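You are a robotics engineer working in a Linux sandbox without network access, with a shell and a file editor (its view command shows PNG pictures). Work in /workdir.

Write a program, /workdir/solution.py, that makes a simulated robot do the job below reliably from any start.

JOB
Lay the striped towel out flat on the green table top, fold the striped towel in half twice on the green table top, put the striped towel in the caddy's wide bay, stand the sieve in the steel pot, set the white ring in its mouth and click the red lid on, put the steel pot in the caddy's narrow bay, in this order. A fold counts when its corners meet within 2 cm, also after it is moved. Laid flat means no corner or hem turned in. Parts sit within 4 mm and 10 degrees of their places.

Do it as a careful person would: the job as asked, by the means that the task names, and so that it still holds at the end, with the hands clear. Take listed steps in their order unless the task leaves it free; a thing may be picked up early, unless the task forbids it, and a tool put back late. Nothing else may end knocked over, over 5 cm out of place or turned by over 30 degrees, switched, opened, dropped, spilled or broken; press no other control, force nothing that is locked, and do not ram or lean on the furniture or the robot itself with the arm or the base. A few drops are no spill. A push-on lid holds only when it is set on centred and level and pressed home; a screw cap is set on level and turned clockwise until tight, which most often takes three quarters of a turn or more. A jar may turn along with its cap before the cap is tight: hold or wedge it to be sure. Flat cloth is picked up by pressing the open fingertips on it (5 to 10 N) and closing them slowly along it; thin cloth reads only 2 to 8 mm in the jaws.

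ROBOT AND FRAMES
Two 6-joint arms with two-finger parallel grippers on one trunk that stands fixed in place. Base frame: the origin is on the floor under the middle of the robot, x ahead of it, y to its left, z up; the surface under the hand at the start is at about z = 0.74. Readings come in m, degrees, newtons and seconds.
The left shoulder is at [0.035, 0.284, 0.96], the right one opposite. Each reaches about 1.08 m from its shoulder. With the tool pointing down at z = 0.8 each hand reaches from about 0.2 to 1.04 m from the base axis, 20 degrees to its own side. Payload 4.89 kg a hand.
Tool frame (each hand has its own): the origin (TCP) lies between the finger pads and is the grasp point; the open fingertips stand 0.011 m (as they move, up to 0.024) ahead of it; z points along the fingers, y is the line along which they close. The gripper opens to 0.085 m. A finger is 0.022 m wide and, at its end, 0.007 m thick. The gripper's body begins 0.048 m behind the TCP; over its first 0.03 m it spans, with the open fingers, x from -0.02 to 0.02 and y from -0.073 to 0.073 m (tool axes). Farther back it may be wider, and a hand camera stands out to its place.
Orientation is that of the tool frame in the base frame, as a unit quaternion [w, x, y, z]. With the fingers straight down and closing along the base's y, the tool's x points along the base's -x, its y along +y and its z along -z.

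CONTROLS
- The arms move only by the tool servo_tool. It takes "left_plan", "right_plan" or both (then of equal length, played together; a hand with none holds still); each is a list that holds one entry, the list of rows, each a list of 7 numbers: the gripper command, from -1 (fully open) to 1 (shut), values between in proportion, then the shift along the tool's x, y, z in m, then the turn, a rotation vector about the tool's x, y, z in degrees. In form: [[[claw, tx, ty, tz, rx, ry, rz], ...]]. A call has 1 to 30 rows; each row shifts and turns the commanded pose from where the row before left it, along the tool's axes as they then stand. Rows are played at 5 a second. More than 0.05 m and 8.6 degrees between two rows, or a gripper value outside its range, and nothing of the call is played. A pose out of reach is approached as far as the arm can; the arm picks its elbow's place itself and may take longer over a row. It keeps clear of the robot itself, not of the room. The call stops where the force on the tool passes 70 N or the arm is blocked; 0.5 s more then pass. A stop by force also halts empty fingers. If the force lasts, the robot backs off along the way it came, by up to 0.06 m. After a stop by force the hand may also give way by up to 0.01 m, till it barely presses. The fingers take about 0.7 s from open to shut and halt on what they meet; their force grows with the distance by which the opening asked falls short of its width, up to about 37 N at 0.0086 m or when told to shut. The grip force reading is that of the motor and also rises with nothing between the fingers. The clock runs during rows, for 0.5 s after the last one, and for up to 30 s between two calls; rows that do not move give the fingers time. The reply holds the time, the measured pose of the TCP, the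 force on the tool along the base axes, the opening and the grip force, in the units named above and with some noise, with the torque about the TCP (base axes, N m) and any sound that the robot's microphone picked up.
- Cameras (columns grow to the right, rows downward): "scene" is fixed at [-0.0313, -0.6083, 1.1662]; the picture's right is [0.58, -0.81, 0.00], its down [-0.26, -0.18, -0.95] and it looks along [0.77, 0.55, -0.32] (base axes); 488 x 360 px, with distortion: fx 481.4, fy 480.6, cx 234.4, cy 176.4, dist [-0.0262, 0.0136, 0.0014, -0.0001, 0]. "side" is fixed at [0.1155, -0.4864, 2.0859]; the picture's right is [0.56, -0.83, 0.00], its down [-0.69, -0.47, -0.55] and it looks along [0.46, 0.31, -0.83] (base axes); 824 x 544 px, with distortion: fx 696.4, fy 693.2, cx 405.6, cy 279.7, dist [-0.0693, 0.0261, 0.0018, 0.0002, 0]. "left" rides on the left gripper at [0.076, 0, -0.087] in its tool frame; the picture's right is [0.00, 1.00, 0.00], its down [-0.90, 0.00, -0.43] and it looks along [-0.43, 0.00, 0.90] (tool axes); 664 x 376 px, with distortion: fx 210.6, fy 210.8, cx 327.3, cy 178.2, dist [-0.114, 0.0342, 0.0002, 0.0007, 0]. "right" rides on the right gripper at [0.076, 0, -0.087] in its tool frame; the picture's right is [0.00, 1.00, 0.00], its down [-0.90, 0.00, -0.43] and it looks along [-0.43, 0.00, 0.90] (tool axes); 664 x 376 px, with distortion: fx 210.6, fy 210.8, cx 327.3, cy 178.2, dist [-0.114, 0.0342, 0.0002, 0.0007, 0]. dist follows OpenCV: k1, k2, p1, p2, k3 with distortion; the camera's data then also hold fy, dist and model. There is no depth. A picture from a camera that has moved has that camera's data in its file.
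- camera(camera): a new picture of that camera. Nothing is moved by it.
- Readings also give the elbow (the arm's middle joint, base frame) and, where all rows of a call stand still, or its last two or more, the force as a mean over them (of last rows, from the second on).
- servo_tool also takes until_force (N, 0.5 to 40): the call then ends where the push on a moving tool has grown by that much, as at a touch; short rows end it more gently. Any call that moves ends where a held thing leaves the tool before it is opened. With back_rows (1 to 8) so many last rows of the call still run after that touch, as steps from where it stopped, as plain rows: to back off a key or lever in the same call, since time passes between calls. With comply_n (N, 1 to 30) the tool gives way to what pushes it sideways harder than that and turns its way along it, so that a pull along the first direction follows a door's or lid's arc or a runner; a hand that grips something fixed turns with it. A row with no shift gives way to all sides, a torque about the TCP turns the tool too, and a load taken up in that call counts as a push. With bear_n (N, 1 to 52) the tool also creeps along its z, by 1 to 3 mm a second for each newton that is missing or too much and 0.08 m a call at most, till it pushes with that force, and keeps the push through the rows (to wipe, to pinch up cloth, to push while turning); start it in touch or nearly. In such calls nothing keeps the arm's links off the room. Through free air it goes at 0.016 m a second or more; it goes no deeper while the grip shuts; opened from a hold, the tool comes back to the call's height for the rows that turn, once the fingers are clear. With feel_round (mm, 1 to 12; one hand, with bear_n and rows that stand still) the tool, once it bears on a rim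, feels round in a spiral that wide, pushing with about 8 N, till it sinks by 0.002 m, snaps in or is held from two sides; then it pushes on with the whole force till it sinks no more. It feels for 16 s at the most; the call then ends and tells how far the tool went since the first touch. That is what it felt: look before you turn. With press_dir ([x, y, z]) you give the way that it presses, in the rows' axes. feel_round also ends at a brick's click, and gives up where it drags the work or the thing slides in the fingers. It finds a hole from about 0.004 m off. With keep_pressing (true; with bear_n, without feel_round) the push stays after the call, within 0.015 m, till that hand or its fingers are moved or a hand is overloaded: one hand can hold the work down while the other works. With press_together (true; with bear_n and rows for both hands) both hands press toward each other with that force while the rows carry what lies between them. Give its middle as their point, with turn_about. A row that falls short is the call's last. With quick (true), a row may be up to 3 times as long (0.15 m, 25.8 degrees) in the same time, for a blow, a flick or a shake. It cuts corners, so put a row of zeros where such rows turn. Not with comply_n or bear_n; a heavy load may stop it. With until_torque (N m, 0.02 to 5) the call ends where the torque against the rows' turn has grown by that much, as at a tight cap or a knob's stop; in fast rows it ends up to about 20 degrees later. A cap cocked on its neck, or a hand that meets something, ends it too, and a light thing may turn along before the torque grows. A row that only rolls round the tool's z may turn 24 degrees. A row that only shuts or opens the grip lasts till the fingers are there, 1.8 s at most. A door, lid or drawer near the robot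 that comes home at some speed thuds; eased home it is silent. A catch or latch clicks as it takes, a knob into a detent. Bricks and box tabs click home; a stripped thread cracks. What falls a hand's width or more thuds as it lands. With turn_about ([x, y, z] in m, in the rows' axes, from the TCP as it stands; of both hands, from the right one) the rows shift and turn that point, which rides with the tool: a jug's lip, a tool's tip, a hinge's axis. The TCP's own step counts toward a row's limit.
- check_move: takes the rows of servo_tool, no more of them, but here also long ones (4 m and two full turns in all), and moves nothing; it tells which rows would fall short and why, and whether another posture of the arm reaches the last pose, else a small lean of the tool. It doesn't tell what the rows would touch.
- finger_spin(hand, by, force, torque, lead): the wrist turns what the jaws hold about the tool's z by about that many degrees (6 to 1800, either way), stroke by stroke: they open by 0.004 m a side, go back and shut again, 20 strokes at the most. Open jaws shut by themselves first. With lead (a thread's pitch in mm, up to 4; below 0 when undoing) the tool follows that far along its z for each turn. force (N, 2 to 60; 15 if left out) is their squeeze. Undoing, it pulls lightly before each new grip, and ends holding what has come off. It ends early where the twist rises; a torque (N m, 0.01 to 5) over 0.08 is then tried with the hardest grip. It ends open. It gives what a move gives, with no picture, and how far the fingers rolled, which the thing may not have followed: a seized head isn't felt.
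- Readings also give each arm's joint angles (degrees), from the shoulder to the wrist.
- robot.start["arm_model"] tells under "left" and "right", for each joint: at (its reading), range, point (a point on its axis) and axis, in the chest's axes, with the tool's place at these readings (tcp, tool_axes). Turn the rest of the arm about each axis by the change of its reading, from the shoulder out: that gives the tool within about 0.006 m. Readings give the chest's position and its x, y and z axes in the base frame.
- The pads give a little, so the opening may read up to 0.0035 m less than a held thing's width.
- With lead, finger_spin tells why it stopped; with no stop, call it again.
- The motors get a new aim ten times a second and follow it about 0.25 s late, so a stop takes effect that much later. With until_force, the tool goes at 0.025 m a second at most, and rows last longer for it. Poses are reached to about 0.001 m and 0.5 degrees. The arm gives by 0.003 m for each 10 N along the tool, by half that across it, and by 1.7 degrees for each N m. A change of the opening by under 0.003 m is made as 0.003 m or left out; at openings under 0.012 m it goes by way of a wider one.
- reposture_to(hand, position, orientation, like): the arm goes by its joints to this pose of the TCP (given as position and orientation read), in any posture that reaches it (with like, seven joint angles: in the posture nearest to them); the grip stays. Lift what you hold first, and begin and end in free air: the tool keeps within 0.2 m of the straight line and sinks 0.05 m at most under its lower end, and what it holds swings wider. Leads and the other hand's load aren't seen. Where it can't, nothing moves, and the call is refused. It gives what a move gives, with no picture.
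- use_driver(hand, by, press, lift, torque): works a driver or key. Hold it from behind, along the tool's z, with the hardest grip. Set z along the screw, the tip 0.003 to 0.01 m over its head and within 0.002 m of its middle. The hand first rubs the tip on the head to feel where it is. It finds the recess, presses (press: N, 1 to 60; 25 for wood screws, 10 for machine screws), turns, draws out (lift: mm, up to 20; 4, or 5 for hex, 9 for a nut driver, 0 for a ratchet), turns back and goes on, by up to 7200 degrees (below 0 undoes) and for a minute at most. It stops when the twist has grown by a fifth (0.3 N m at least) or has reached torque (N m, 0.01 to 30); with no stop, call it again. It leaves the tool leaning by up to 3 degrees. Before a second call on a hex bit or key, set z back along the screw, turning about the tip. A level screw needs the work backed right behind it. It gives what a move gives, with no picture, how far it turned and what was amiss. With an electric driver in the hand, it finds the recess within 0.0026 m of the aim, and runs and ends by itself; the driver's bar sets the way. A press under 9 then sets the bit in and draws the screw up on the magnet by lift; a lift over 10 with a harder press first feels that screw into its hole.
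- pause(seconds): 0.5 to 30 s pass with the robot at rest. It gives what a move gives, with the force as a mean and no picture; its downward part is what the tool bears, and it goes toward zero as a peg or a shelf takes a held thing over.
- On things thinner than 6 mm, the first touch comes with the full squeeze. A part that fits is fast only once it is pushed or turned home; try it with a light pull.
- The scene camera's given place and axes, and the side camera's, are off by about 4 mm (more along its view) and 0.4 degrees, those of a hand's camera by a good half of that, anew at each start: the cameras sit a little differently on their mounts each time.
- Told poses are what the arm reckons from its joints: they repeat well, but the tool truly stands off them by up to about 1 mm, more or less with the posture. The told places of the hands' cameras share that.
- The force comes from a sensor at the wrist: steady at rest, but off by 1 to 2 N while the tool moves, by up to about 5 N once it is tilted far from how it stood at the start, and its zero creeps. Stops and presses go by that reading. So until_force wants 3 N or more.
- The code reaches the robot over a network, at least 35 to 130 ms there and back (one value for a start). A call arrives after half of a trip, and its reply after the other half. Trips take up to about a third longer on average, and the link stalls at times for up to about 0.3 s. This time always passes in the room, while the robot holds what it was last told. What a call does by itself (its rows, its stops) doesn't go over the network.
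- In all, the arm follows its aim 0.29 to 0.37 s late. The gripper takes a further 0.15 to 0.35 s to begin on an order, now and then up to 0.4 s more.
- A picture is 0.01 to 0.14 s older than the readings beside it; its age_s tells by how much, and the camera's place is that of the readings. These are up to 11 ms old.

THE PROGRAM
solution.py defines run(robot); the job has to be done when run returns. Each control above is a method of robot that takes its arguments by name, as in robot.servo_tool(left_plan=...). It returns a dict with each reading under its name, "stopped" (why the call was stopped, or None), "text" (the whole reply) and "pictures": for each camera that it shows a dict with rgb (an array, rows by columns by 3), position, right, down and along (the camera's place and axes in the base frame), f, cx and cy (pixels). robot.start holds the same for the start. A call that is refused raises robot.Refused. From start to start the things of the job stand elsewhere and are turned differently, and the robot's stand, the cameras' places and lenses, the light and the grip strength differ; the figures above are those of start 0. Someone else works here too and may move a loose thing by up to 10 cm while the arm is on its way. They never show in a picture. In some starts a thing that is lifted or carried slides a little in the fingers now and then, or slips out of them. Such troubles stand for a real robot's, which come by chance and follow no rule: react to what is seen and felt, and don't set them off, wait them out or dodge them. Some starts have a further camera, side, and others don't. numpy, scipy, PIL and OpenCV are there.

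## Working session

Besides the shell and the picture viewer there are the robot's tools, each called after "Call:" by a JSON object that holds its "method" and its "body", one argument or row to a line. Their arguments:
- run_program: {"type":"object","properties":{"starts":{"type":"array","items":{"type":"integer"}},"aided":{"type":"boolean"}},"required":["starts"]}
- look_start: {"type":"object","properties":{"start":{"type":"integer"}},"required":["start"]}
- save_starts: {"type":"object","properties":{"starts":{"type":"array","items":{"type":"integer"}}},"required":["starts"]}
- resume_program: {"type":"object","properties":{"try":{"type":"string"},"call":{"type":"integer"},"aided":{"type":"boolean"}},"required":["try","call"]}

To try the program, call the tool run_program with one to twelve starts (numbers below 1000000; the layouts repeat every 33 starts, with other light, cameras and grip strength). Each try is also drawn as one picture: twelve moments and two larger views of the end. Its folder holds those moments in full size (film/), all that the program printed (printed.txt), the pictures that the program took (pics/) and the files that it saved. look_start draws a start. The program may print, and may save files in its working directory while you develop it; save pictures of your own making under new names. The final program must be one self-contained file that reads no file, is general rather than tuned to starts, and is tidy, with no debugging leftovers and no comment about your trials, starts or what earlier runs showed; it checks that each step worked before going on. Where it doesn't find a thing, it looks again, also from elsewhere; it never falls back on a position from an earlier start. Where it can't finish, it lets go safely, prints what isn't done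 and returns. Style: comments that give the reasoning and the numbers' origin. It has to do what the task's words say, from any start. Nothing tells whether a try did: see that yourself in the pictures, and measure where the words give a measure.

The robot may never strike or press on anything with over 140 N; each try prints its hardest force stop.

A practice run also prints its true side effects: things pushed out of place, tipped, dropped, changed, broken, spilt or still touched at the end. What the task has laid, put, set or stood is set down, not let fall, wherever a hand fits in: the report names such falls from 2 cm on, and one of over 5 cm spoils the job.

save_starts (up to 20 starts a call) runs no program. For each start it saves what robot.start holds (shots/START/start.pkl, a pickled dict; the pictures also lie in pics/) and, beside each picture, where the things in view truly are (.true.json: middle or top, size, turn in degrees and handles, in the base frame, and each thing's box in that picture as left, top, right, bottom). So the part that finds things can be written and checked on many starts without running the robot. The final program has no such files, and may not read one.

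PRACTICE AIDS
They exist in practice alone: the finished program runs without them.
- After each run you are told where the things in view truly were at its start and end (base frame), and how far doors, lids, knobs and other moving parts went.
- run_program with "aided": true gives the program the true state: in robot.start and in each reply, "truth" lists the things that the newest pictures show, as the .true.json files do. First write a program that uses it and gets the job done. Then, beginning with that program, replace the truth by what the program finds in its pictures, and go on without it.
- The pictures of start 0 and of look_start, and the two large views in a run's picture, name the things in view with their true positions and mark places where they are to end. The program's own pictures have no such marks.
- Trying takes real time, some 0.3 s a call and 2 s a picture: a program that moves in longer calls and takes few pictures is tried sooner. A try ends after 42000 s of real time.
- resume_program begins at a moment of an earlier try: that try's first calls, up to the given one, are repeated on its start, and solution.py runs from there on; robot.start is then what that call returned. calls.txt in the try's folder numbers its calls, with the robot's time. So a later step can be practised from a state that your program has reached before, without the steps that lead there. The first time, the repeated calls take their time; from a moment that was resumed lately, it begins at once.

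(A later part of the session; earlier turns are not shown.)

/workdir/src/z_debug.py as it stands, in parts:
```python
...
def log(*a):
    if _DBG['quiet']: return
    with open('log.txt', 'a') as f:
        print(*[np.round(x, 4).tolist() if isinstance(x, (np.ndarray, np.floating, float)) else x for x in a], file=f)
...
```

```bash
cd /workdir; ls runs | tail -15; cat dev/pick3.py; cat dev/f1.py; cat dev/offs2.py; python3 dev/offs2.py 027
```

```text
026_start260
026_start261
026_start263
027_start16
027_start22
027_start264
027_start267
027_start268
027_start271
027_start273
027_start275
027_start277
027_start282
027_start283
027_start285
import cv2,numpy as np,sys,glob,os,re
sys.path.insert(0,'dev'); from util import tile
# pick3.py RUN cols scale MARK offsets [start.occurrence ...] : pictures counted from every occurrence of the mark
run,cols,sc,mark,offs=sys.argv[1],int(sys.argv[2]),float(sys.argv[3]),sys.argv[4],[int(x) for x in sys.argv[5].split(',')]
crop=[int(x) for x in os.environ.get('CROP','110,270,230,430').split(',')]
ims=[]
for d in sorted(glob.glob(f'runs/{run}_start*'),key=lambda d:int(d.split('start')[-1])):
    s=d.split('start')[-1]
    pics=sorted(glob.glob(f'{d}/pics/*.png'),key=lambda f:int(os.path.basename(f).split('_')[0])); pics=[p for p in pics if not os.path.basename(p).startswith('000')]
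    k=0; att=-1
    for l in open(f'{d}/log.txt'):
        if l.startswith('FLAT'): att+=1
        if re.match(mark,l) and (not sys.argv[6:] or f'{s}.{att}' in sys.argv[6:] or s in sys.argv[6:]):
            for o in offs:
                if k+o>=len(pics): continue
                f=pics[k+o]; im=cv2.imread(f)
                im=im[crop[0]:crop[1],crop[2]:crop[3]] if im.shape[1]==664 else cv2.resize(im,(crop[3]-crop[2],crop[1]-crop[0]),interpolation=cv2.INTER_AREA)
                im=cv2.resize(im,None,fx=sc,fy=sc,interpolation=cv2.INTER_CUBIC); cv2.putText(im,f'{s}.{att} '+os.path.basename(f)[:-4],(4,14),0,0.45,(0,255,255),1); ims.append(im)
        if re.match(r'\[\d+\] cam (\w+)',l): k+=1
cv2.imwrite('dev/m.png',tile(ims,cols))
# f1.py RUN: details of fold 1 per attempt
import sys,glob,re,numpy as np,ast
sys.path.insert(0,'dev'); from offs2 import order_of,r
for run in sys.argv[1].split(','):
  for d in sorted(glob.glob(f'runs/{run}_start*'),key=lambda d:int(d.split('start')[-1])):
    on=False;k=-1
    for l in open(d+'/log.txt'):
        m=re.match(r'\s+TRUE (\[\[.*?\]\])',l)
        if m: last=np.array(ast.literal_eval(m[1]))
        if l.startswith('FLAT'): k+=1; o=order_of(last); on=True; rel={}; errs=[]; tr=[]; tcp=None
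        if not on: continue
        if m and (not tr or (tr[-1][0]!=last[o]).any()): tr.append((last[o],tcp))
        m=re.search(r'\| l (\[.*?\]).*\| r (\[.*?\])',l)
        if m: tcp=np.array([ast.literal_eval(m[1]),ast.literal_eval(m[2])])
        if l.startswith('edge'): pl=np.array(ast.literal_eval(re.search(r'(\[\[.*\]\])',l)[1])); tr=[]
        m=re.match(r'release (\w+) (\[.*\]) (.*)',l)
        if m: rel[m[1]]=(np.array(ast.literal_eval(m[2])),float(m[3]))
        m=re.search(r'corner .* vs true (\[.*\])',l)
        if m: errs.append([int(x) for x in ast.literal_eval(m[1])])
        if l.startswith('FOLD1'):
            on=False; c=last[o]
            if len(rel)<2 or len(tr)<4: continue
            g,t=tr[1]; pre,tp=tr[-2] if (tr[-1][0]==c).all() and len(tr)==5 else tr[3]
            print(f"{d.split('start')[-1]}.{k} lean {rel['left'][1]:.0f} {rel['right'][1]:.0f} span {r(pl[0,1]-pl[1,1])}->{r(rel['left'][0][1]-rel['right'][0][1])} grip L{r(g[1]-t[0])} R{r(g[2]-t[1])} see {errs[-2:]} pre L{r(pre[1]-tp[0])} R{r(pre[2]-tp[1])} | L {r(c[1]-c[0])} R {r(c[2]-c[3])} zb {r(c[[0,3],2]-0.74)}")
# offs2.py RUN.. : per attempt, corner offsets (mm) in the towel's own axes. Layers bottom->top: far-left, near-left, near-right, far-right
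import sys,glob,re,numpy as np,ast
np.set_printoptions(linewidth=200,suppress=True)
r=lambda v:np.round(1000*np.asarray(v)).astype(int).tolist()
def attempts(d):
    last=None; out=[]; shape=None; n=None; var={}
    for l in open(d+'/log.txt'):
        if l.startswith('{'): var=ast.literal_eval(l)
        m=re.match(r'\s+TRUE (\[\[.*?\]\])',l)
        if m: last=np.array(ast.literal_eval(m[1]))
        m=re.match(r'\[(\d+)\] cam',l)
        if m: n=int(m[1])
        w=l.split()[0] if l.split() else ''
        if w=='FLAT': out.append([])
        if w in('FLAT','FOLD1','TURNED','FOLD2','TURNED2','STOWED'): out[-1].append([w,last,l,n,None]); shape=None
        if w=='shape?' and out and out[-1]:
            e=out[-1][-1]
            if e[3]==n and e[4] is None: e[4]=l.strip()[7:]
            shape=(n,l.strip()[7:])
        if w in('FLAT','STOWED','FOLD1','FOLD2') and out[-1][-1][4] is None and prev_shape and prev_shape[0]==n: out[-1][-1][4]=prev_shape[1]
        if w=='shape?': prev_shape=(n,l.strip()[7:])
        elif 'prev_shape' not in dir(): prev_shape=None
    return var,out
def order_of(f):
    o=np.argsort(f[:,0]); near=sorted(o[:2],key=lambda i:f[i,1]); far=sorted(o[2:],key=lambda i:f[i,1])
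    return [far[1],near[1],near[0],far[0]]
if __name__=='__main__':
  for run in sys.argv[1].split(','):
    for d in sorted(glob.glob(f'runs/{run}_start*'),key=lambda d:int(d.split('start')[-1])):
        s=d.split('start')[-1]
        if sys.argv[2:] and s not in sys.argv[2:]: continue
        var,atts=attempts(d)
        for k,st in enumerate(atts):
            if st[0][1] is None: continue
            o=order_of(st[0][1]); print(f'{s}.{k}',{a:b for a,b in var.items() if a not in('limit','redo')} or '')
            for w,c,l,n,shape in st:
                c=c[o]; sh=(shape or '').replace('0.','.')
                if w=='FLAT': print(f'   FLAT[{n}] z',r(c[:,2]-0.74),'sides',r([np.linalg.norm(c[i]-c[(i+1)%4]) for i in range(4)]),sh)
                elif w=='FOLD1': print(f'   F1[{n}] L',r(c[1]-c[0]),'R',r(c[2]-c[3]),'zb',r(c[[0,3],2]-0.74),sh)
                elif w!='TURNED':
                    # u = towards the open end
                    sg=np.array([1,1,1]) if w=='FOLD2' else np.array([-1,-1,1])
                    print(f'   {w}[{n}]',[r((x-c[0])*sg) for x in c[1:]],'z0',r(c[0,2]-0.74),'max',r(np.linalg.norm(c[:,None]-c,axis=-1).max()),l.split()[1] if w=='STOWED' else '',sh if w!='TURNED2' else '')
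16.0 
   FLAT[58] z [1, 1, 1, 1] sides [272, 415, 277, 406] 1 [.2746, .2802, .408, .4181] .0068 .0032
   F1[83] L [-2, 2, 2] R [-1, 1, 4] zb [1, 1] 1 [.1393, .1427, .4197, .4219] .0062 .0031
   FOLD2[109] [[1, 2, 2], [-4, 13, 4], [-2, -1, 21]] z0 1 max 22  2 [.1394, .1429, .2108, .2179] .0042 .0074
16.1 
   FLAT[170] z [1, 1, 10, 1] sides [277, 412, 272, 411] 1 [.2773, .281, .4131, .4165] .007 .003
   F1[195] L [0, -3, 2] R [-2, -2, 2] zb [1, 1] 1 [.14, .14, .4194, .4225] .0063 .001
   FOLD2[221] [[-3, 0, 2], [0, 1, 8], [-3, -3, 8]] z0 1 max 9  2 [.1402, .1432, .2085, .2118] .0045 .0068
   TURNED2[227] [[-4, 0, 2], [0, 1, 8], [-4, -2, 8]] z0 1 max 9  
   STOWED[248] [[-1, 1, 2], [2, 0, 9], [-4, -3, 8]] z0 6 max 9 True 4 [.1333, .1362, .1995, .2027] .0045 .0049
22.0 
   FLAT[51] z [2, 1, 9, 1] sides [276, 417, 275, 408] 1 [.278, .278, .4118, .4156] .0054 .003
   F1[76] L [-1, 1, 1] R [-6, 2, 2] zb [1, 1] 1 [.1393, .1394, .4167, .4214] .005 .0009
   FOLD2[100] [[1, 1, 1], [8, 6, 8], [9, -1, 10]] z0 1 max 13  2 [.1388, .1398, .2082, .2107] .0033 .0047
   TURNED2[106] [[1, 0, 1], [9, 4, 8], [9, -2, 10]] z0 1 max 14  
   STOWED[127] [[3, 0, 2], [7, 3, 8], [7, -3, 10]] z0 6 max 13 True 4 [.1354, .1387, .2077, .2107] .0046 .0029
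264.0 
   FLAT[51] z [3, 5, 10, 2] sides [272, 414, 274, 412] 1 [.2735, .2769, .413, .4193] .0049 .0011
   F1[98] L [3, -2, 3] R [-5, -1, 6] zb [1, 1] 1 [.138, .1387, .4168, .4228] .0045 .0013
   FOLD2[122] [[-1, -3, 1], [-1, 7, 3], [-1, -4, 18]] z0 1 max 19  2 [.1391, .1402, .2096, .2117] .0028 .0038
   TURNED2[128] [[-1, -2, 1], [0, 8, 3], [-2, -3, 19]] z0 1 max 20  
   STOWED[149] [[0, -3, 1], [-1, 2, 4], [-4, -5, 17]] z0 6 max 18 True 4 [.1366, .141, .2068, .2088] .0039 .0045
267.0 
   FLAT[63] z [6, 1, 4, 5] sides [273, 414, 274, 410] 1 [.2754, .2789, .4124, .4193] .0068 .0029
   F1[88] L [-3, -6, 8] R [0, -3, 2] zb [4, 1] 1 [.1386, .1405, .4143, .4226] .0057 .0011
   FOLD2[114] [[-5, 0, 3], [-3, -3, 5], [-6, -2, 7]] z0 2 max 9  2 [.1386, .1402, .2061, .2098] .0045 .005
   TURNED2[120] [[-5, 1, 3], [-3, -2, 5], [-6, -1, 7]] z0 2 max 9  
   STOWED[143] [[-1, 1, 3], [0, -3, 5], [-6, -2, 6]] z0 7 max 9 True 4 [.134, .134, .2014, .2042] .0022 .005
268.0 
   FLAT[105] z [6, 1, 1, 4] sides [273, 417, 276, 411] 1 [.2794, .2828, .4194, .4236] .0061 .005
   F1[130] L [-1, 2, 3] R [2, 3, 2] zb [3, 3] 1 [.139, .1429, .422, .4252] .0051 .0066
   FOLD2[154] [[2, 1, 4], [1, -2, 5], [2, -2, 7]] z0 1 max 8  2 [.1419, .1433, .2112, .213] .0051 .0047
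   TURNED2[160] [[2, 1, 4], [1, -2, 5], [2, -1, 7]] z0 1 max 7  
   STOWED[181] [[3, -1, 4], [2, -4, 5], [1, -5, 7]] z0 6 max 9 True 4 [.1344, .1391, .2014, .2069] .0035 .0029
271.0 
   FLAT[47] z [2, 1, 1, 8] sides [276, 415, 274, 409] 1 [.28, .28, .4118, .4189] .0066 .003
   F1[72] L [1, -3, 2] R [1, 2, 2] zb [2, 3] 1 [.1398, .1435, .4146, .4204] .0061 .0013
   FOLD2[96] [[-3, -1, 2], [-4, -2, 3], [-5, -4, 4]] z0 1 max 8  2 [.1398, .1407, .2065, .2094] .0053 .006
   TURNED2[102] [[-2, 0, 2], [-4, -1, 3], [-5, -2, 4]] z0 1 max 7  
   STOWED[123] [[0, 0, 2], [-2, -2, 2], [-4, -4, 3]] z0 6 max 6 True 4 [.1331, .1364, .2022, .2026] .0037 .0046
273.0 
   FLAT[47] z [5, 1, 8, 4] sides [272, 411, 272, 406] 1 [.2728, .2789, .4076, .4153] .0071 .0027
   F1[72] L [1, -3, 4] R [-2, -1, 1] zb [4, 3] 1 [.137, .1412, .4114, .4209] .0069 .0027
   FOLD2[96] [[-3, -2, 0], [-2, 0, 3], [-6, -3, 3]] z0 3 max 7  2 [.139, .1401, .2013, .2096] .0051 .0052
   TURNED2[102] [[-3, -2, 0], [-3, 0, 3], [-7, -3, 3]] z0 3 max 8  
   STOWED[123] [[-2, -2, 1], [-3, 0, 4], [-9, -4, 3]] z0 8 max 10 True 4 [.1333, .1385, .2036, .2044] .0051 .0069
275.0 
   FLAT[49] z [2, 6, 9, 3] sides [274, 414, 274, 412] 1 [.2759, .2763, .415, .4153] .0038 .0023
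   F1[74] L [4, -4, 1] R [-2, 4, 1] zb [1, 3] 1 [.1384, .1399, .4136, .4207] .005 .0025
   FOLD2[100] [[-3, -5, 2], [-13, -3, 10], [-6, -4, 10]] z0 2 max 17  2 [.1392, .1399, .2059, .2072] .004 .0043
   TURNED2[106] [[-4, -3, 2], [-10, -1, 7], [-5, -3, 7]] z0 2 max 12  
   STOWED[127] [[2, -1, 2], [-8, -2, 6], [-5, -3, 8]] z0 6 max 11 True 4 [.1366, .1388, .2041, .2044] .0069 .0066
277.0 
   FLAT[66] z [9, 2, 3, 2] sides [273, 415, 276, 410] 1 [.2793, .2803, .4145, .4215] .0073 .0033
   F1[91] L [7, -7, 1] R [0, 0, 1] zb [1, 2] 1 [.1393, .1431, .4149, .4276] .0085 .001
277.1 
   FLAT[199] z [1, 1, 5, 1] sides [274, 417, 274, 411] 1 [.28, .28, .4179, .42] .0041 .003
   F1[224] L [1, -4, 7] R [0, -4, 6] zb [1, 1] 1 [.1406, .1412, .4241, .4241] .0055 .003
   FOLD2[248] [[-3, -2, 2], [3, -2, 7], [-5, -4, 10]] z0 1 max 12  2 [.1424, .1435, .2073, .2155] .0109 .0044
282.0 
   FLAT[90] z [1, 1, 7, 3] sides [275, 414, 273, 406] 1 [.276, .2762, .4033, .4136] .0063 .0024
   F1[115] L [-3, 1, 7] R [-25, -2, 2] zb [1, 1] 1 [.1365, .1402, .4023, .4192] .0074 .0031
   FOLD2[143] [[-2, 2, 5], [-2, 23, 3], [-1, 0, 10]] z0 2 max 24  2 [.1347, .1426, .2013, .211] .0065 .0048
   TURNED2[149] [[-1, 2, 5], [3, 23, 3], [-1, 1, 11]] z0 2 max 24  
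   STOWED[170] [[-1, 1, 7], [2, 23, 5], [-7, 1, 15]] z0 7 max 26 True 4 [.1345, .1386, .2005, .2047] .0098 .0084
283.0 
   FLAT[49] z [3, 1, 1, 1] sides [274, 413, 268, 400] 1 [.278, .278, .4121, .4168] .0064 -.001
   F1[74] L [-2, -3, 2] R [1, 1, 7] zb [3, 1] 1 [.1404, .1404, .4171, .4227] .0055 .0029
   FOLD2[102] [[-3, 1, 2], [-1, -3, 3], [-13, -3, 18]] z0 1 max 22  2 [.1405, .1419, .2069, .2108] .005 .005
   TURNED2[108] [[-3, 2, 2], [-2, -2, 3], [-13, 0, 18]] z0 1 max 22  
   STOWED[129] [[0, 1, 2], [0, -1, 3], [-14, -2, 18]] z0 6 max 23 True 4 [.1373, .1403, .2061, .2087] .007 .005
285.0 
   FLAT[79] z [3, 1, 1, 4] sides [272, 418, 275, 411] 1 [.2732, .2772, .414, .4151] .0044 .0009
   F1[104] L [1, -1, 5] R [0, 0, 3] zb [1, 1] 1 [.1344, .1418, .4133, .4162] .005 .001
   FOLD2[128] [[-1, -1, 3], [-2, -3, 4], [-4, -4, 6]] z0 1 max 8  2 [.1406, .1407, .2033, .21] .0049 .0055
   TURNED2[134] [[-2, -1, 3], [-3, -3, 4], [-4, -3, 6]] z0 1 max 8  
   STOWED[155] [[-1, -2, 2], [-2, -4, 4], [-4, -4, 7]] z0 6 max 9 True 4 [.1335, .1394, .2018, .2021] .0046 .003
```

```bash
cd /workdir; grep -n -E "FLAT|FOLD1|FOLD2|TURNED|STOWED" runs/027_start282/log.txt; awk '/FLAT/{f=1} f{print} /FOLD1/{exit}' runs/027_start282/log.txt | cut -c1-330
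```

```text
151:FLAT
200:FOLD1
215:TURNED
248:FOLD2
259:TURNED2 170.8081
304:STOWED True
FLAT
[91] t=199.9 +2.3 7 rows {'quick': True} | l [0.7107, 0.3266, 0.8151] e=[-1.8, 0.9, -0.6] F=[0.3, 0.2, -0.1] w=0.0 | r [0.7126, -0.0372, 0.8146] e=[-0.9, 0.6, -1.1] F=[-0.2, -0.3, 0.5] w=0.0
[92] cam left
   TRUE [[0.954, -0.061, 0.743], [0.681, -0.059, 0.747], [0.678, 0.355, 0.741], [0.953, 0.345, 0.741]] open 0.99 top 0.751 d01,23,03,12,02,13 [273, 275, 406, 414, 499, 487]
[93] cam right
   TRUE [[0.954, -0.061, 0.743], [0.681, -0.059, 0.747], [0.678, 0.355, 0.741], [0.953, 0.345, 0.741]] open 0.99 top 0.751 d01,23,03,12,02,13 [273, 275, 406, 414, 499, 487]
   corner [0.6769, 0.3559] vs guess [9.0, 4.0] vs true [-1.0, 1.0] bare 0.75
   corner [0.6796, -0.0581] vs guess [12.0, 4.0] vs true [-1.0, 1.0] bare 0.6944
[94] t=201.6 +1.7 4 rows  | l [0.7195, 0.3303, 0.7686] e=[-1.9, 0.3, -0.8] F=[0.5, 0.6, 0.0] w=0.0 | r [0.7237, -0.0338, 0.7681] e=[-1.3, 0.1, -1.3] F=[-0.2, 0.0, 0.6] w=0.0
[95] t=203.6 +2.0 7 rows {'bear_n': 5} | l [0.6806, 0.3315, 0.7649] e=[0.1, 0.6, 1.5] F=[2.0, -0.6, 5.2] w=0.0 | r [0.6806, -0.0341, 0.7652] e=[-0.9, -1.0, 1.8] F=[0.9, -0.2, 4.5] w=0.0
[96] t=204.9 +1.3 2 rows  | l [0.6788, 0.3311, 0.8219] e=[-1.8, -0.4, -1.5] F=[0.9, -0.1, -1.2] w=0.0 | r [0.6801, -0.033, 0.8229] e=[-0.5, 1.1, -0.8] F=[-0.1, 0.0, 0.1] w=0.0
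edge [np.float64(0.6545000000000001), np.float64(0.6555000000000001)] [[0.6495, 0.3379], [0.6505, -0.0401]] -0.0
   lean left 66
   lean right 90
[97] t=207.9 +3.0 7 rows {'quick': True} | l [0.6148, 0.337, 0.7504] e=[-1.7, -0.9, -1.7] F=[-0.5, 2.6, -0.4] w=0.0605 | r [0.6027, -0.0398, 0.7465] e=[-1.0, 0.3, -0.5] F=[0.3, 0.1, 1.1] w=0.0601
[98] t=210.2 +2.3 8 rows  | l [0.6423, 0.3374, 0.7743] e=[-2.2, -0.5, -1.8] F=[0.4, 1.9, -1.5] w=0.0605 | r [0.631, -0.0393, 0.7704] e=[-0.7, 0.8, -0.6] F=[0.4, -0.1, 0.3] w=0.0601
[99] cam left
   TRUE [[0.913, -0.065, 0.742], [0.638, -0.057, 0.748], [0.647, 0.355, 0.741], [0.915, 0.348, 0.741]] open 0.99 top 0.754 d01,23,03,12,02,13 [275, 268, 413, 412, 497, 491]
[100] cam right
   TRUE [[0.913, -0.065, 0.742], [0.638, -0.057, 0.748], [0.647, 0.355, 0.741], [0.915, 0.348, 0.741]] open 0.99 top 0.754 d01,23,03,12,02,13 [275, 268, 413, 412, 497, 491]
[101] t=213.4 +3.2 9 rows  | l [0.6258, 0.337, 0.7491] e=[-2.1, -0.9, -1.5] F=[0.3, 1.1, -1.2] w=0.0019 | r [0.6258, -0.0392, 0.7406] e=[-1.0, 0.9, -0.4] F=[0.5, -0.1, 1.8] w=0.0015
[102] cam left
   TRUE [[0.913, -0.064, 0.742], [0.639, -0.053, 0.741], [0.634, 0.351, 0.746], [0.91, 0.351, 0.741]] open 0.99 top 0.748 d01,23,03,12,02,13 [274, 276, 415, 404, 500, 486]
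[103] cam right
   TRUE [[0.913, -0.064, 0.742], [0.639, -0.053, 0.741], [0.634, 0.351, 0.746], [0.91, 0.351, 0.741]] open 0.99 top 0.748 d01,23,03,12,02,13 [274, 276, 415, 404, 500, 486]
[104] t=218.6 +5.2 22 rows  | l [0.7785, 0.3368, 0.8186] e=[-1.9, -1.1, -0.9] F=[0.9, 0.1, -0.8] w=0.0015 | r [0.7781, -0.0393, 0.8196] e=[-0.3, 0.8, -1.3] F=[-0.1, -1.0, -0.2] w=0.0015
[105] cam left
   TRUE [[0.84, -0.055, 0.741], [0.774, -0.053, 0.809], [0.774, 0.351, 0.812], [0.833, 0.353, 0.741]] open 0.53 top 0.812 d01,23,03,12,02,13 [95, 92, 408, 404, 417, 416]
   corner [0.8327, 0.3542] vs guess [10.0, -2.0] vs true [-0.0, 1.0] bare 0.7222
release left [0.8167, 0.3392] -30.0
[106] cam right
   TRUE [[0.84, -0.055, 0.741], [0.774, -0.053, 0.809], [0.774, 0.351, 0.812], [0.833, 0.353, 0.741]] open 0.53 top 0.812 d01,23,03,12,02,13 [95, 92, 408, 404, 417, 416]
   corner [0.8397, -0.0554] vs guess [16.0, 3.0] vs true [-0.0, -0.0] bare 0.7222
release right [0.8277, -0.0404] -12.0
[107] t=220.8 +2.2 7 rows  | l [0.8263, 0.3382, 0.7751] e=[-2.2, -1.0, -1.4] F=[0.9, 1.2, 0.0] w=0.0015 | r [0.8315, -0.0395, 0.7776] e=[-1.1, 0.9, -1.5] F=[-0.6, -0.1, 0.4] w=0.0015
[108] cam left
   TRUE [[0.844, -0.057, 0.743], [0.829, -0.053, 0.766], [0.822, 0.352, 0.768], [0.833, 0.353, 0.741]] open 0.51 top 0.768 d01,23,03,12,02,13 [28, 29, 410, 405, 410, 407]
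[109] cam right
   TRUE [[0.844, -0.057, 0.743], [0.829, -0.053, 0.766], [0.822, 0.352, 0.768], [0.833, 0.353, 0.741]] open 0.51 top 0.768 d01,23,03,12,02,13 [28, 29, 410, 405, 410, 407]
[110] t=223.6 +2.8 8 rows  | l [0.854, 0.3381, 0.8261] e=[-2.5, -1.1, -0.4] F=[1.6, 0.4, -1.2] w=0.0195 | r [0.86, -0.0395, 0.8278] e=[-0.6, 0.9, -1.3] F=[0.1, -0.1, -0.6] w=0.0195
[111] cam left
   TRUE [[0.844, -0.057, 0.741], [0.839, -0.055, 0.743], [0.828, 0.356, 0.751], [0.833, 0.354, 0.741]] open 0.51 top 0.751 d01,23,03,12,02,13 [6, 11, 411, 411, 413, 409]
[112] cam right
   TRUE [[0.844, -0.057, 0.741], [0.839, -0.055, 0.743], [0.828, 0.356, 0.751], [0.833, 0.354, 0.741]] open 0.51 top 0.751 d01,23,03,12,02,13 [6, 11, 411, 411, 413, 409]
[113] t=227.0 +3.4 13 rows  | l [0.8239, 0.348, 0.8166] e=[-3.1, -0.5, -1.1] F=[0.1, 0.5, -0.7] w=0.0 | r [0.8331, -0.0482, 0.8161] e=[-0.9, 1.5, -1.6] F=[0.0, 0.1, -0.7] w=0.0
[114] t=229.2 +2.2 7 rows {'quick': True} | l [0.7865, 0.1413, 1.0192] e=[-3.5, -0.8, -0.8] F=[0.7, 0.8, -0.4] w=0.0849 | r [0.6197, -0.2487, 1.0197] e=[-0.3, 1.3, -0.3] F=[0.1, -0.2, -0.1] w=0.0853
[115] cam left
   TRUE [[0.897, -0.089, 0.741], [0.872, -0.091, 0.743], [0.831, 0.313, 0.748], [0.834, 0.312, 0.741]] open 0.52 top 0.758 d01,23,03,12,02,13 [25, 8, 406, 406, 407, 405]
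shape? 1 [0.1365, 0.1402, 0.4023, 0.4192] 0.0074 0.0031
FOLD1
```

```bash
cd /workdir; ls runs/027_start282 runs/027_start282/film; cat runs/027_start282/calls.txt | sed -n 105,118p | cut -c1-200; ls runs/027_start282/pics | sed -n 30,60p; cat runs/027_start282/printed.txt
```

```text
runs/027_start282:
c074.png
c093.png
c105.png
c106.png
c127.png
c137.png
c154.png
calls.txt
film
film.png
log.txt
pics
printed.txt
solution.py
v002.png
v010.png
v019.png
v021.png
v028.png
v037.png
v044.png
v053.png
v062.png
v071.png
v090.png
v115.png
v121.png
v123.png
v125.png
v143.png
v149.png
v170.png

runs/027_start282/film:
00_0s.png
01_27s.png
02_48s.png
03_73s.png
04_99s.png
05_124s.png
06_161s.png
07_191s.png
08_239s.png
09_299s.png
10_355s.png
11_437s.png
105 218.6 s camera
106 218.7 s camera
107 220.8 s servo_tool
108 220.9 s camera
109 220.9 s camera
110 223.6 s servo_tool
111 223.7 s camera
112 223.7 s camera
113 227.0 s servo_tool
114 229.2 s servo_tool
115 229.2 s camera
116 231.5 s servo_tool
117 233.0 s servo_tool
118 237.7 s servo_tool
093_left.png
095_left.json
095_left.png
096_right.json
096_right.png
103_left.json
103_left.png
104_right.json
104_right.png
107_left.json
107_left.png
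108_right.json
108_right.png
115_left.json
115_left.png
117_left.json
117_left.png
118_right.json
118_right.png
125_left.json
125_left.png
126_right.json
126_right.png
129_left.json
129_left.png
130_right.json
130_right.png
132_left.json
132_left.png
133_right.json
133_right.png
The job is done.
```

```bash
cd /workdir; python3 - <<'E'
import sys,glob,re,ast,numpy as np
sys.path.insert(0,'dev')
# displacement of the towel during stroke for all fold 1s of 025..027
for run in ('025','026','027'):
  for d in sorted(glob.glob(f'runs/{run}_start*')):
    tr=[]
    for l in open(d+'/log.txt'):
        m=re.match(r'\s+TRUE (\[\[.*?\]\])',l)
        if m: tr.append(np.array(ast.literal_eval(m[1])))
        if l.startswith('FOLD1') and len(tr)>2:
            print(d[5:], np.round(1000*(tr[-1]-tr[-2])).astype(int).tolist())
E
```

```text
025_start198 [[0, 0, 0], [0, 0, 0], [0, 0, 0], [0, 0, 0]]
025_start200 [[0, 0, 0], [0, 0, 0], [0, 0, 0], [0, 0, 0]]
025_start200 [[0, 0, 0], [0, 0, 0], [0, 0, 0], [0, 0, 0]]
025_start200 [[0, 0, 0], [0, 0, 0], [0, 0, 0], [0, 0, 0]]
025_start203 [[0, 0, 0], [0, 0, 0], [0, 0, 0], [0, 0, 0]]
025_start203 [[0, 0, 0], [0, 0, 0], [0, 0, 0], [0, 0, 0]]
025_start205 [[0, 0, 0], [0, 0, 0], [0, 0, 0], [0, 0, 0]]
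025_start208 [[0, 0, 0], [0, 0, 0], [0, 0, 0], [0, 0, 0]]
025_start211 [[0, 0, 0], [0, 0, 0], [0, 0, 0], [0, 0, 0]]
025_start211 [[0, 0, 0], [0, 0, 0], [0, 0, 0], [0, 0, 0]]
025_start212 [[0, 0, 0], [0, 0, 0], [0, 0, 0], [0, 0, 0]]
025_start212 [[0, 0, 0], [0, 0, 0], [0, 0, 0], [0, 0, 0]]
025_start212 [[0, 0, 0], [0, 0, 0], [0, 0, 0], [0, 0, 0]]
025_start213 [[0, 0, 0], [0, 0, 0], [0, 0, 0], [0, 0, 0]]
025_start213 [[0, 0, 0], [0, 0, 0], [0, 0, 0], [0, 0, 0]]
025_start213 [[0, 0, 0], [0, 0, 0], [0, 0, 0], [0, 0, 0]]
025_start215 [[0, 0, 0], [0, 0, 0], [0, 0, 0], [0, 0, 0]]
025_start215 [[0, 0, 0], [0, 0, 0], [0, 0, 0], [0, 0, 0]]
025_start215 [[0, 0, 0], [0, 0, 0], [0, 0, 0], [0, 0, 0]]
025_start217 [[0, 0, 0], [0, 0, 0], [0, 0, 0], [0, 0, 0]]
025_start217 [[0, 0, 0], [0, 0, 0], [0, 0, 0], [0, 0, 0]]
025_start218 [[0, 0, 0], [0, 0, 0], [0, 0, 0], [0, 0, 0]]
025_start218 [[0, 0, 0], [0, 0, 0], [0, 0, 0], [0, 0, 0]]
025_start219 [[0, 0, 0], [0, 0, 0], [0, 0, 0], [0, 0, 0]]
025_start219 [[0, 0, 0], [0, 0, 0], [0, 0, 0], [0, 0, 0]]
026_start232 [[7, 6, -12], [11, 11, -11], [18, 14, 0], [18, 17, 0]]
026_start232 [[4, -2, 0], [5, -4, 0], [2, 0, -4], [2, 1, -3]]
026_start233 [[-1, 0, 0], [-1, 0, 0], [2, 2, 0], [2, 1, 0]]
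026_start245 [[0, 0, 0], [0, 0, 0], [0, 0, 0], [0, 0, 0]]
026_start250 [[0, 1, -2], [0, 0, 0], [1, -1, 0], [1, 0, 1]]
026_start254 [[8, -5, -1], [7, -6, 1], [-3, 0, 0], [-3, -1, 0]]
026_start255 [[0, 0, 0], [0, 2, 0], [1, 0, -1], [1, 0, -2]]
026_start255 [[12, -12, 0], [13, -12, 0], [1, -6, -3], [1, -5, -2]]
026_start256 [[3, 4, 0], [4, 4, 0], [12, 11, -1], [13, 7, 0]]
026_start258 [[5, 1, -6], [6, 1, -6], [9, 4, 0], [11, 5, -1]]
026_start259 [[0, -16, -1], [-1, -15, 0], [22, -19, 0], [22, -19, 0]]
026_start260 [[0, 0, 0], [0, 0, 0], [0, 0, 0], [0, 0, 0]]
026_start260 [[0, 0, 0], [1, 0, -3], [13, 10, -6], [2, 1, -6]]
026_start261 [[16, 0, 2], [10, -3, -1], [7, -1, 0], [10, 1, 1]]
026_start263 [[5, 7, 0], [5, 6, 0], [-1, 0, 0], [-2, 1, 0]]
027_start16 [[3, -4, 0], [3, -4, 0], [-2, 1, 1], [-2, 0, 0]]
027_start16 [[-1, -4, 0], [-1, -4, 0], [7, -5, -1], [6, -5, 0]]
027_start22 [[2, -24, 0], [2, -23, 0], [29, -22, 0], [27, -26, 0]]
027_start264 [[21, -8, -1], [17, -14, -1], [7, 4, 0], [7, -3, 0]]
027_start267 [[0, 0, 0], [0, 0, -1], [0, 0, 0], [0, 0, 0]]
027_start268 [[-2, 1, -3], [-1, 1, -1], [4, -4, 0], [5, -4, 0]]
027_start271 [[7, -7, 1], [7, -6, 0], [-1, -4, 0], [-1, -4, 0]]
027_start273 [[-1, 0, 0], [0, 0, 0], [2, 2, 0], [3, 1, -1]]
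027_start275 [[7, -4, 0], [7, -6, 0], [-1, -3, 0], [-1, -3, 0]]
027_start277 [[0, 0, 0], [0, 0, 0], [0, 0, 0], [0, 0, 0]]
027_start277 [[-1, 0, 0], [-1, 0, 0], [4, 5, 0], [6, 5, 0]]
027_start282 [[53, -32, 0], [33, -36, 0], [3, -43, -3], [1, -42, 0]]
027_start283 [[3, 3, -1], [2, 3, 0], [4, -2, -1], [1, -3, 0]]
027_start285 [[2, -2, 0], [1, -2, 0], [4, 4, -1], [4, 4, 0]]
```

```bash
cd /workdir; python3 - <<'E'
import cv2,sys,glob,os
sys.path.insert(0,'dev'); from util import tile
d='runs/027_start282'
pics=sorted(glob.glob(d+'/pics/*.png'))
print([os.path.basename(p) for p in pics])
E
CROP=0,376,100,564 python3 dev/pick3.py 027 3 1.2 FOLD1 -5,-4,-3,-2,-1 282
```

```text
['000_left.png', '000_right.png', '000_scene.png', '000_side.png', '002_left.png', '004_left.png', '012_right.png', '025_left.png', '027_left.png', '036_right.png', '049_left.png', '059_right.png', '070_left.png', '082_left.png', '093_left.png', '095_left.png', '096_right.png', '103_left.png', '104_right.png', '107_left.png', '108_right.png', '115_left.png', '117_left.png', '118_right.png', '125_left.png', '126_right.png', '129_left.png', '130_right.png', '132_left.png', '133_right.png', '135_left.png', '136_right.png', '138_left.png', '139_right.png', '143_left.png', '150_left.png', '152_left.png', '154_left.png', '156_left.png', '163_left.png', '165_left.png', '167_left.png', '169_left.png', '172_left.png', '174_left.png', '181_left.png', '184_right.png', '186_right.png', '193_right.png', '195_right.png', '197_right.png', '199_right.png', '202_right.png', '204_right.png', '206_right.png', '208_right.png', '210_right.png', '212_right.png', '214_right.png', '220_right.png', '226_right.png', '227_right.png', '229_right.png', '236_right.png', '244_right.png', '251_right.png', '253_right.png', '259_right.png',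 '270_right.png', '276_right.png', '278_right.png', '280_right.png', '290_right.png', '291_right.png']
```

View /workdir/dev/m.png

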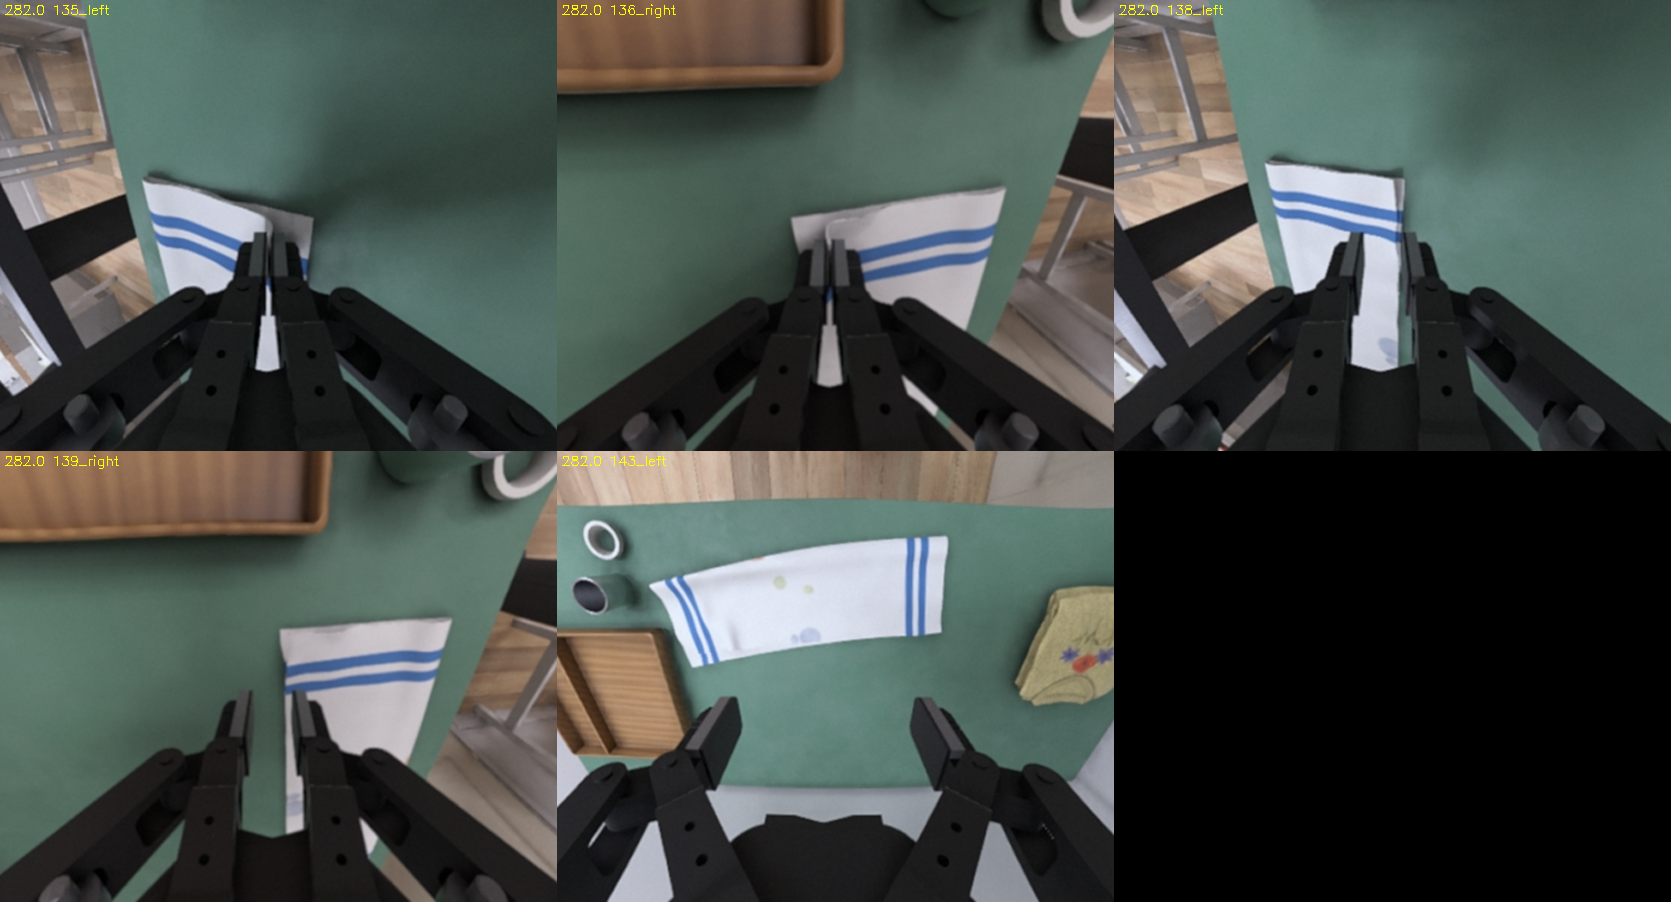

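```bash
cd /workdir; for s in 283 264 16; do echo == $s; awk '/^TURNED$/{f=1} f{print} /FOLD2/{exit}' runs/027_start$s/log.txt | grep -E "TRUE|cam|release|edge" | cut -c1-150; done; CROP=100,300,200,460 python3 dev/pick3.py 027 6 1.1 FOLD2 -6,-5,-4,-3,-2,-1 283 264 16.0
```

```text
== 283
[86] cam left
   TRUE [[1.095, 0.153, 0.743], [1.092, 0.154, 0.745], [0.683, 0.095, 0.747], [0.683, 0.095, 0.741]] open 0.52 top 0.748 d01,23,03,12,02,13 [4, 6, 416
edge [np.float64(0.6535)] [[0.6468, 0.1488]] 8.2472
[92] cam left
   TRUE [[1.056, 0.148, 0.743], [1.053, 0.149, 0.745], [0.644, 0.088, 0.744], [0.647, 0.09, 0.733]] open 0.52 top 0.748 d01,23,03,12,02,13 [4, 12, 413
[94] cam left
   TRUE [[1.056, 0.148, 0.743], [1.053, 0.149, 0.745], [0.642, 0.089, 0.742], [0.646, 0.091, 0.731]] open 0.52 top 0.748 d01,23,03,12,02,13 [4, 12, 41
[96] cam left
   TRUE [[0.909, 0.126, 0.743], [0.906, 0.127, 0.745], [0.855, 0.122, 0.808], [0.83, 0.119, 0.812]] open 0.26 top 0.817 d01,23,03,12,02,13 [4, 25, 105
release left [0.8848, 0.1788] -10.8848
[98] cam left
   TRUE [[0.909, 0.126, 0.743], [0.906, 0.127, 0.744], [0.901, 0.122, 0.763], [0.877, 0.122, 0.771]] open 0.26 top 0.775 d01,23,03,12,02,13 [3, 25, 43
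[100] cam left
   TRUE [[0.909, 0.126, 0.741], [0.906, 0.127, 0.743], [0.908, 0.123, 0.744], [0.896, 0.123, 0.759]] open 0.27 top 0.759 d01,23,03,12,02,13 [4, 19, 22
[102] cam left
   TRUE [[0.909, 0.126, 0.741], [0.906, 0.127, 0.743], [0.908, 0.123, 0.744], [0.896, 0.123, 0.759]] open 0.27 top 0.759 d01,23,03,12,02,13 [4, 19, 22
== 264
[106] cam left
   TRUE [[0.638, 0.089, 0.742], [0.637, 0.094, 0.748], [1.048, 0.145, 0.742], [1.049, 0.148, 0.741]] open 0.51 top 0.751 d01,23,03,12,02,13 [8, 3, 415
edge [np.float64(0.6054999999999999)] [[0.5987, 0.1416]] 8.405
[112] cam left
   TRUE [[0.592, 0.083, 0.74], [0.592, 0.088, 0.747], [1.003, 0.139, 0.743], [1.004, 0.142, 0.741]] open 0.51 top 0.752 d01,23,03,12,02,13 [9, 4, 416,
[114] cam left
   TRUE [[0.591, 0.083, 0.743], [0.591, 0.087, 0.748], [1.003, 0.139, 0.743], [1.004, 0.142, 0.741]] open 0.51 top 0.751 d01,23,03,12,02,13 [6, 4, 417
[116] cam left
   TRUE [[0.811, 0.118, 0.808], [0.812, 0.125, 0.808], [0.862, 0.12, 0.742], [0.863, 0.123, 0.741]] open 0.26 top 0.817 d01,23,03,12,02,13 [7, 3, 85, 
release left [0.8421, 0.1746] -19.7762
[118] cam left
   TRUE [[0.859, 0.119, 0.771], [0.852, 0.148, 0.744], [0.863, 0.12, 0.742], [0.863, 0.123, 0.741]] open 0.26 top 0.774 d01,23,03,12,02,13 [40, 3, 31,
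[120] cam left
   TRUE [[0.862, 0.119, 0.759], [0.862, 0.13, 0.744], [0.862, 0.12, 0.742], [0.863, 0.123, 0.741]] open 0.26 top 0.76 d01,23,03,12,02,13 [19, 3, 18, 1
[122] cam left
   TRUE [[0.862, 0.119, 0.759], [0.862, 0.13, 0.744], [0.862, 0.12, 0.742], [0.863, 0.123, 0.741]] open 0.26 top 0.76 d01,23,03,12,02,13 [19, 3, 18, 1
== 16
[93] cam left
   TRUE [[0.636, 0.091, 0.741], [0.637, 0.092, 0.745], [1.047, 0.152, 0.743], [1.046, 0.15, 0.741]] open 0.52 top 0.75 d01,23,03,12,02,13 [4, 3, 414, 
edge [np.float64(0.605)] [[0.5982, 0.145]] 8.4808
[99] cam left
   TRUE [[0.593, 0.085, 0.738], [0.595, 0.087, 0.745], [1.005, 0.145, 0.743], [1.004, 0.143, 0.741]] open 0.51 top 0.749 d01,23,03,12,02,13 [8, 3, 415
[101] cam left
   TRUE [[0.591, 0.086, 0.738], [0.593, 0.087, 0.745], [1.004, 0.145, 0.743], [1.003, 0.143, 0.741]] open 0.51 top 0.749 d01,23,03,12,02,13 [7, 3, 416
[103] cam left
   TRUE [[0.81, 0.118, 0.813], [0.815, 0.124, 0.805], [0.857, 0.125, 0.743], [0.856, 0.123, 0.741]] open 0.27 top 0.817 d01,23,03,12,02,13 [11, 3, 86,
release left [0.8344, 0.1774] -21.7471
[105] cam left
   TRUE [[0.848, 0.118, 0.773], [0.846, 0.147, 0.744], [0.858, 0.125, 0.744], [0.857, 0.123, 0.741]] open 0.26 top 0.775 d01,23,03,12,02,13 [41, 4, 34
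[107] cam left
   TRUE [[0.855, 0.122, 0.762], [0.853, 0.136, 0.745], [0.858, 0.125, 0.743], [0.857, 0.123, 0.741]] open 0.26 top 0.766 d01,23,03,12,02,13 [22, 3, 21
[109] cam left
   TRUE [[0.855, 0.122, 0.762], [0.853, 0.136, 0.745], [0.858, 0.125, 0.743], [0.857, 0.123, 0.741]] open 0.26 top 0.766 d01,23,03,12,02,13 [22, 3, 21
```

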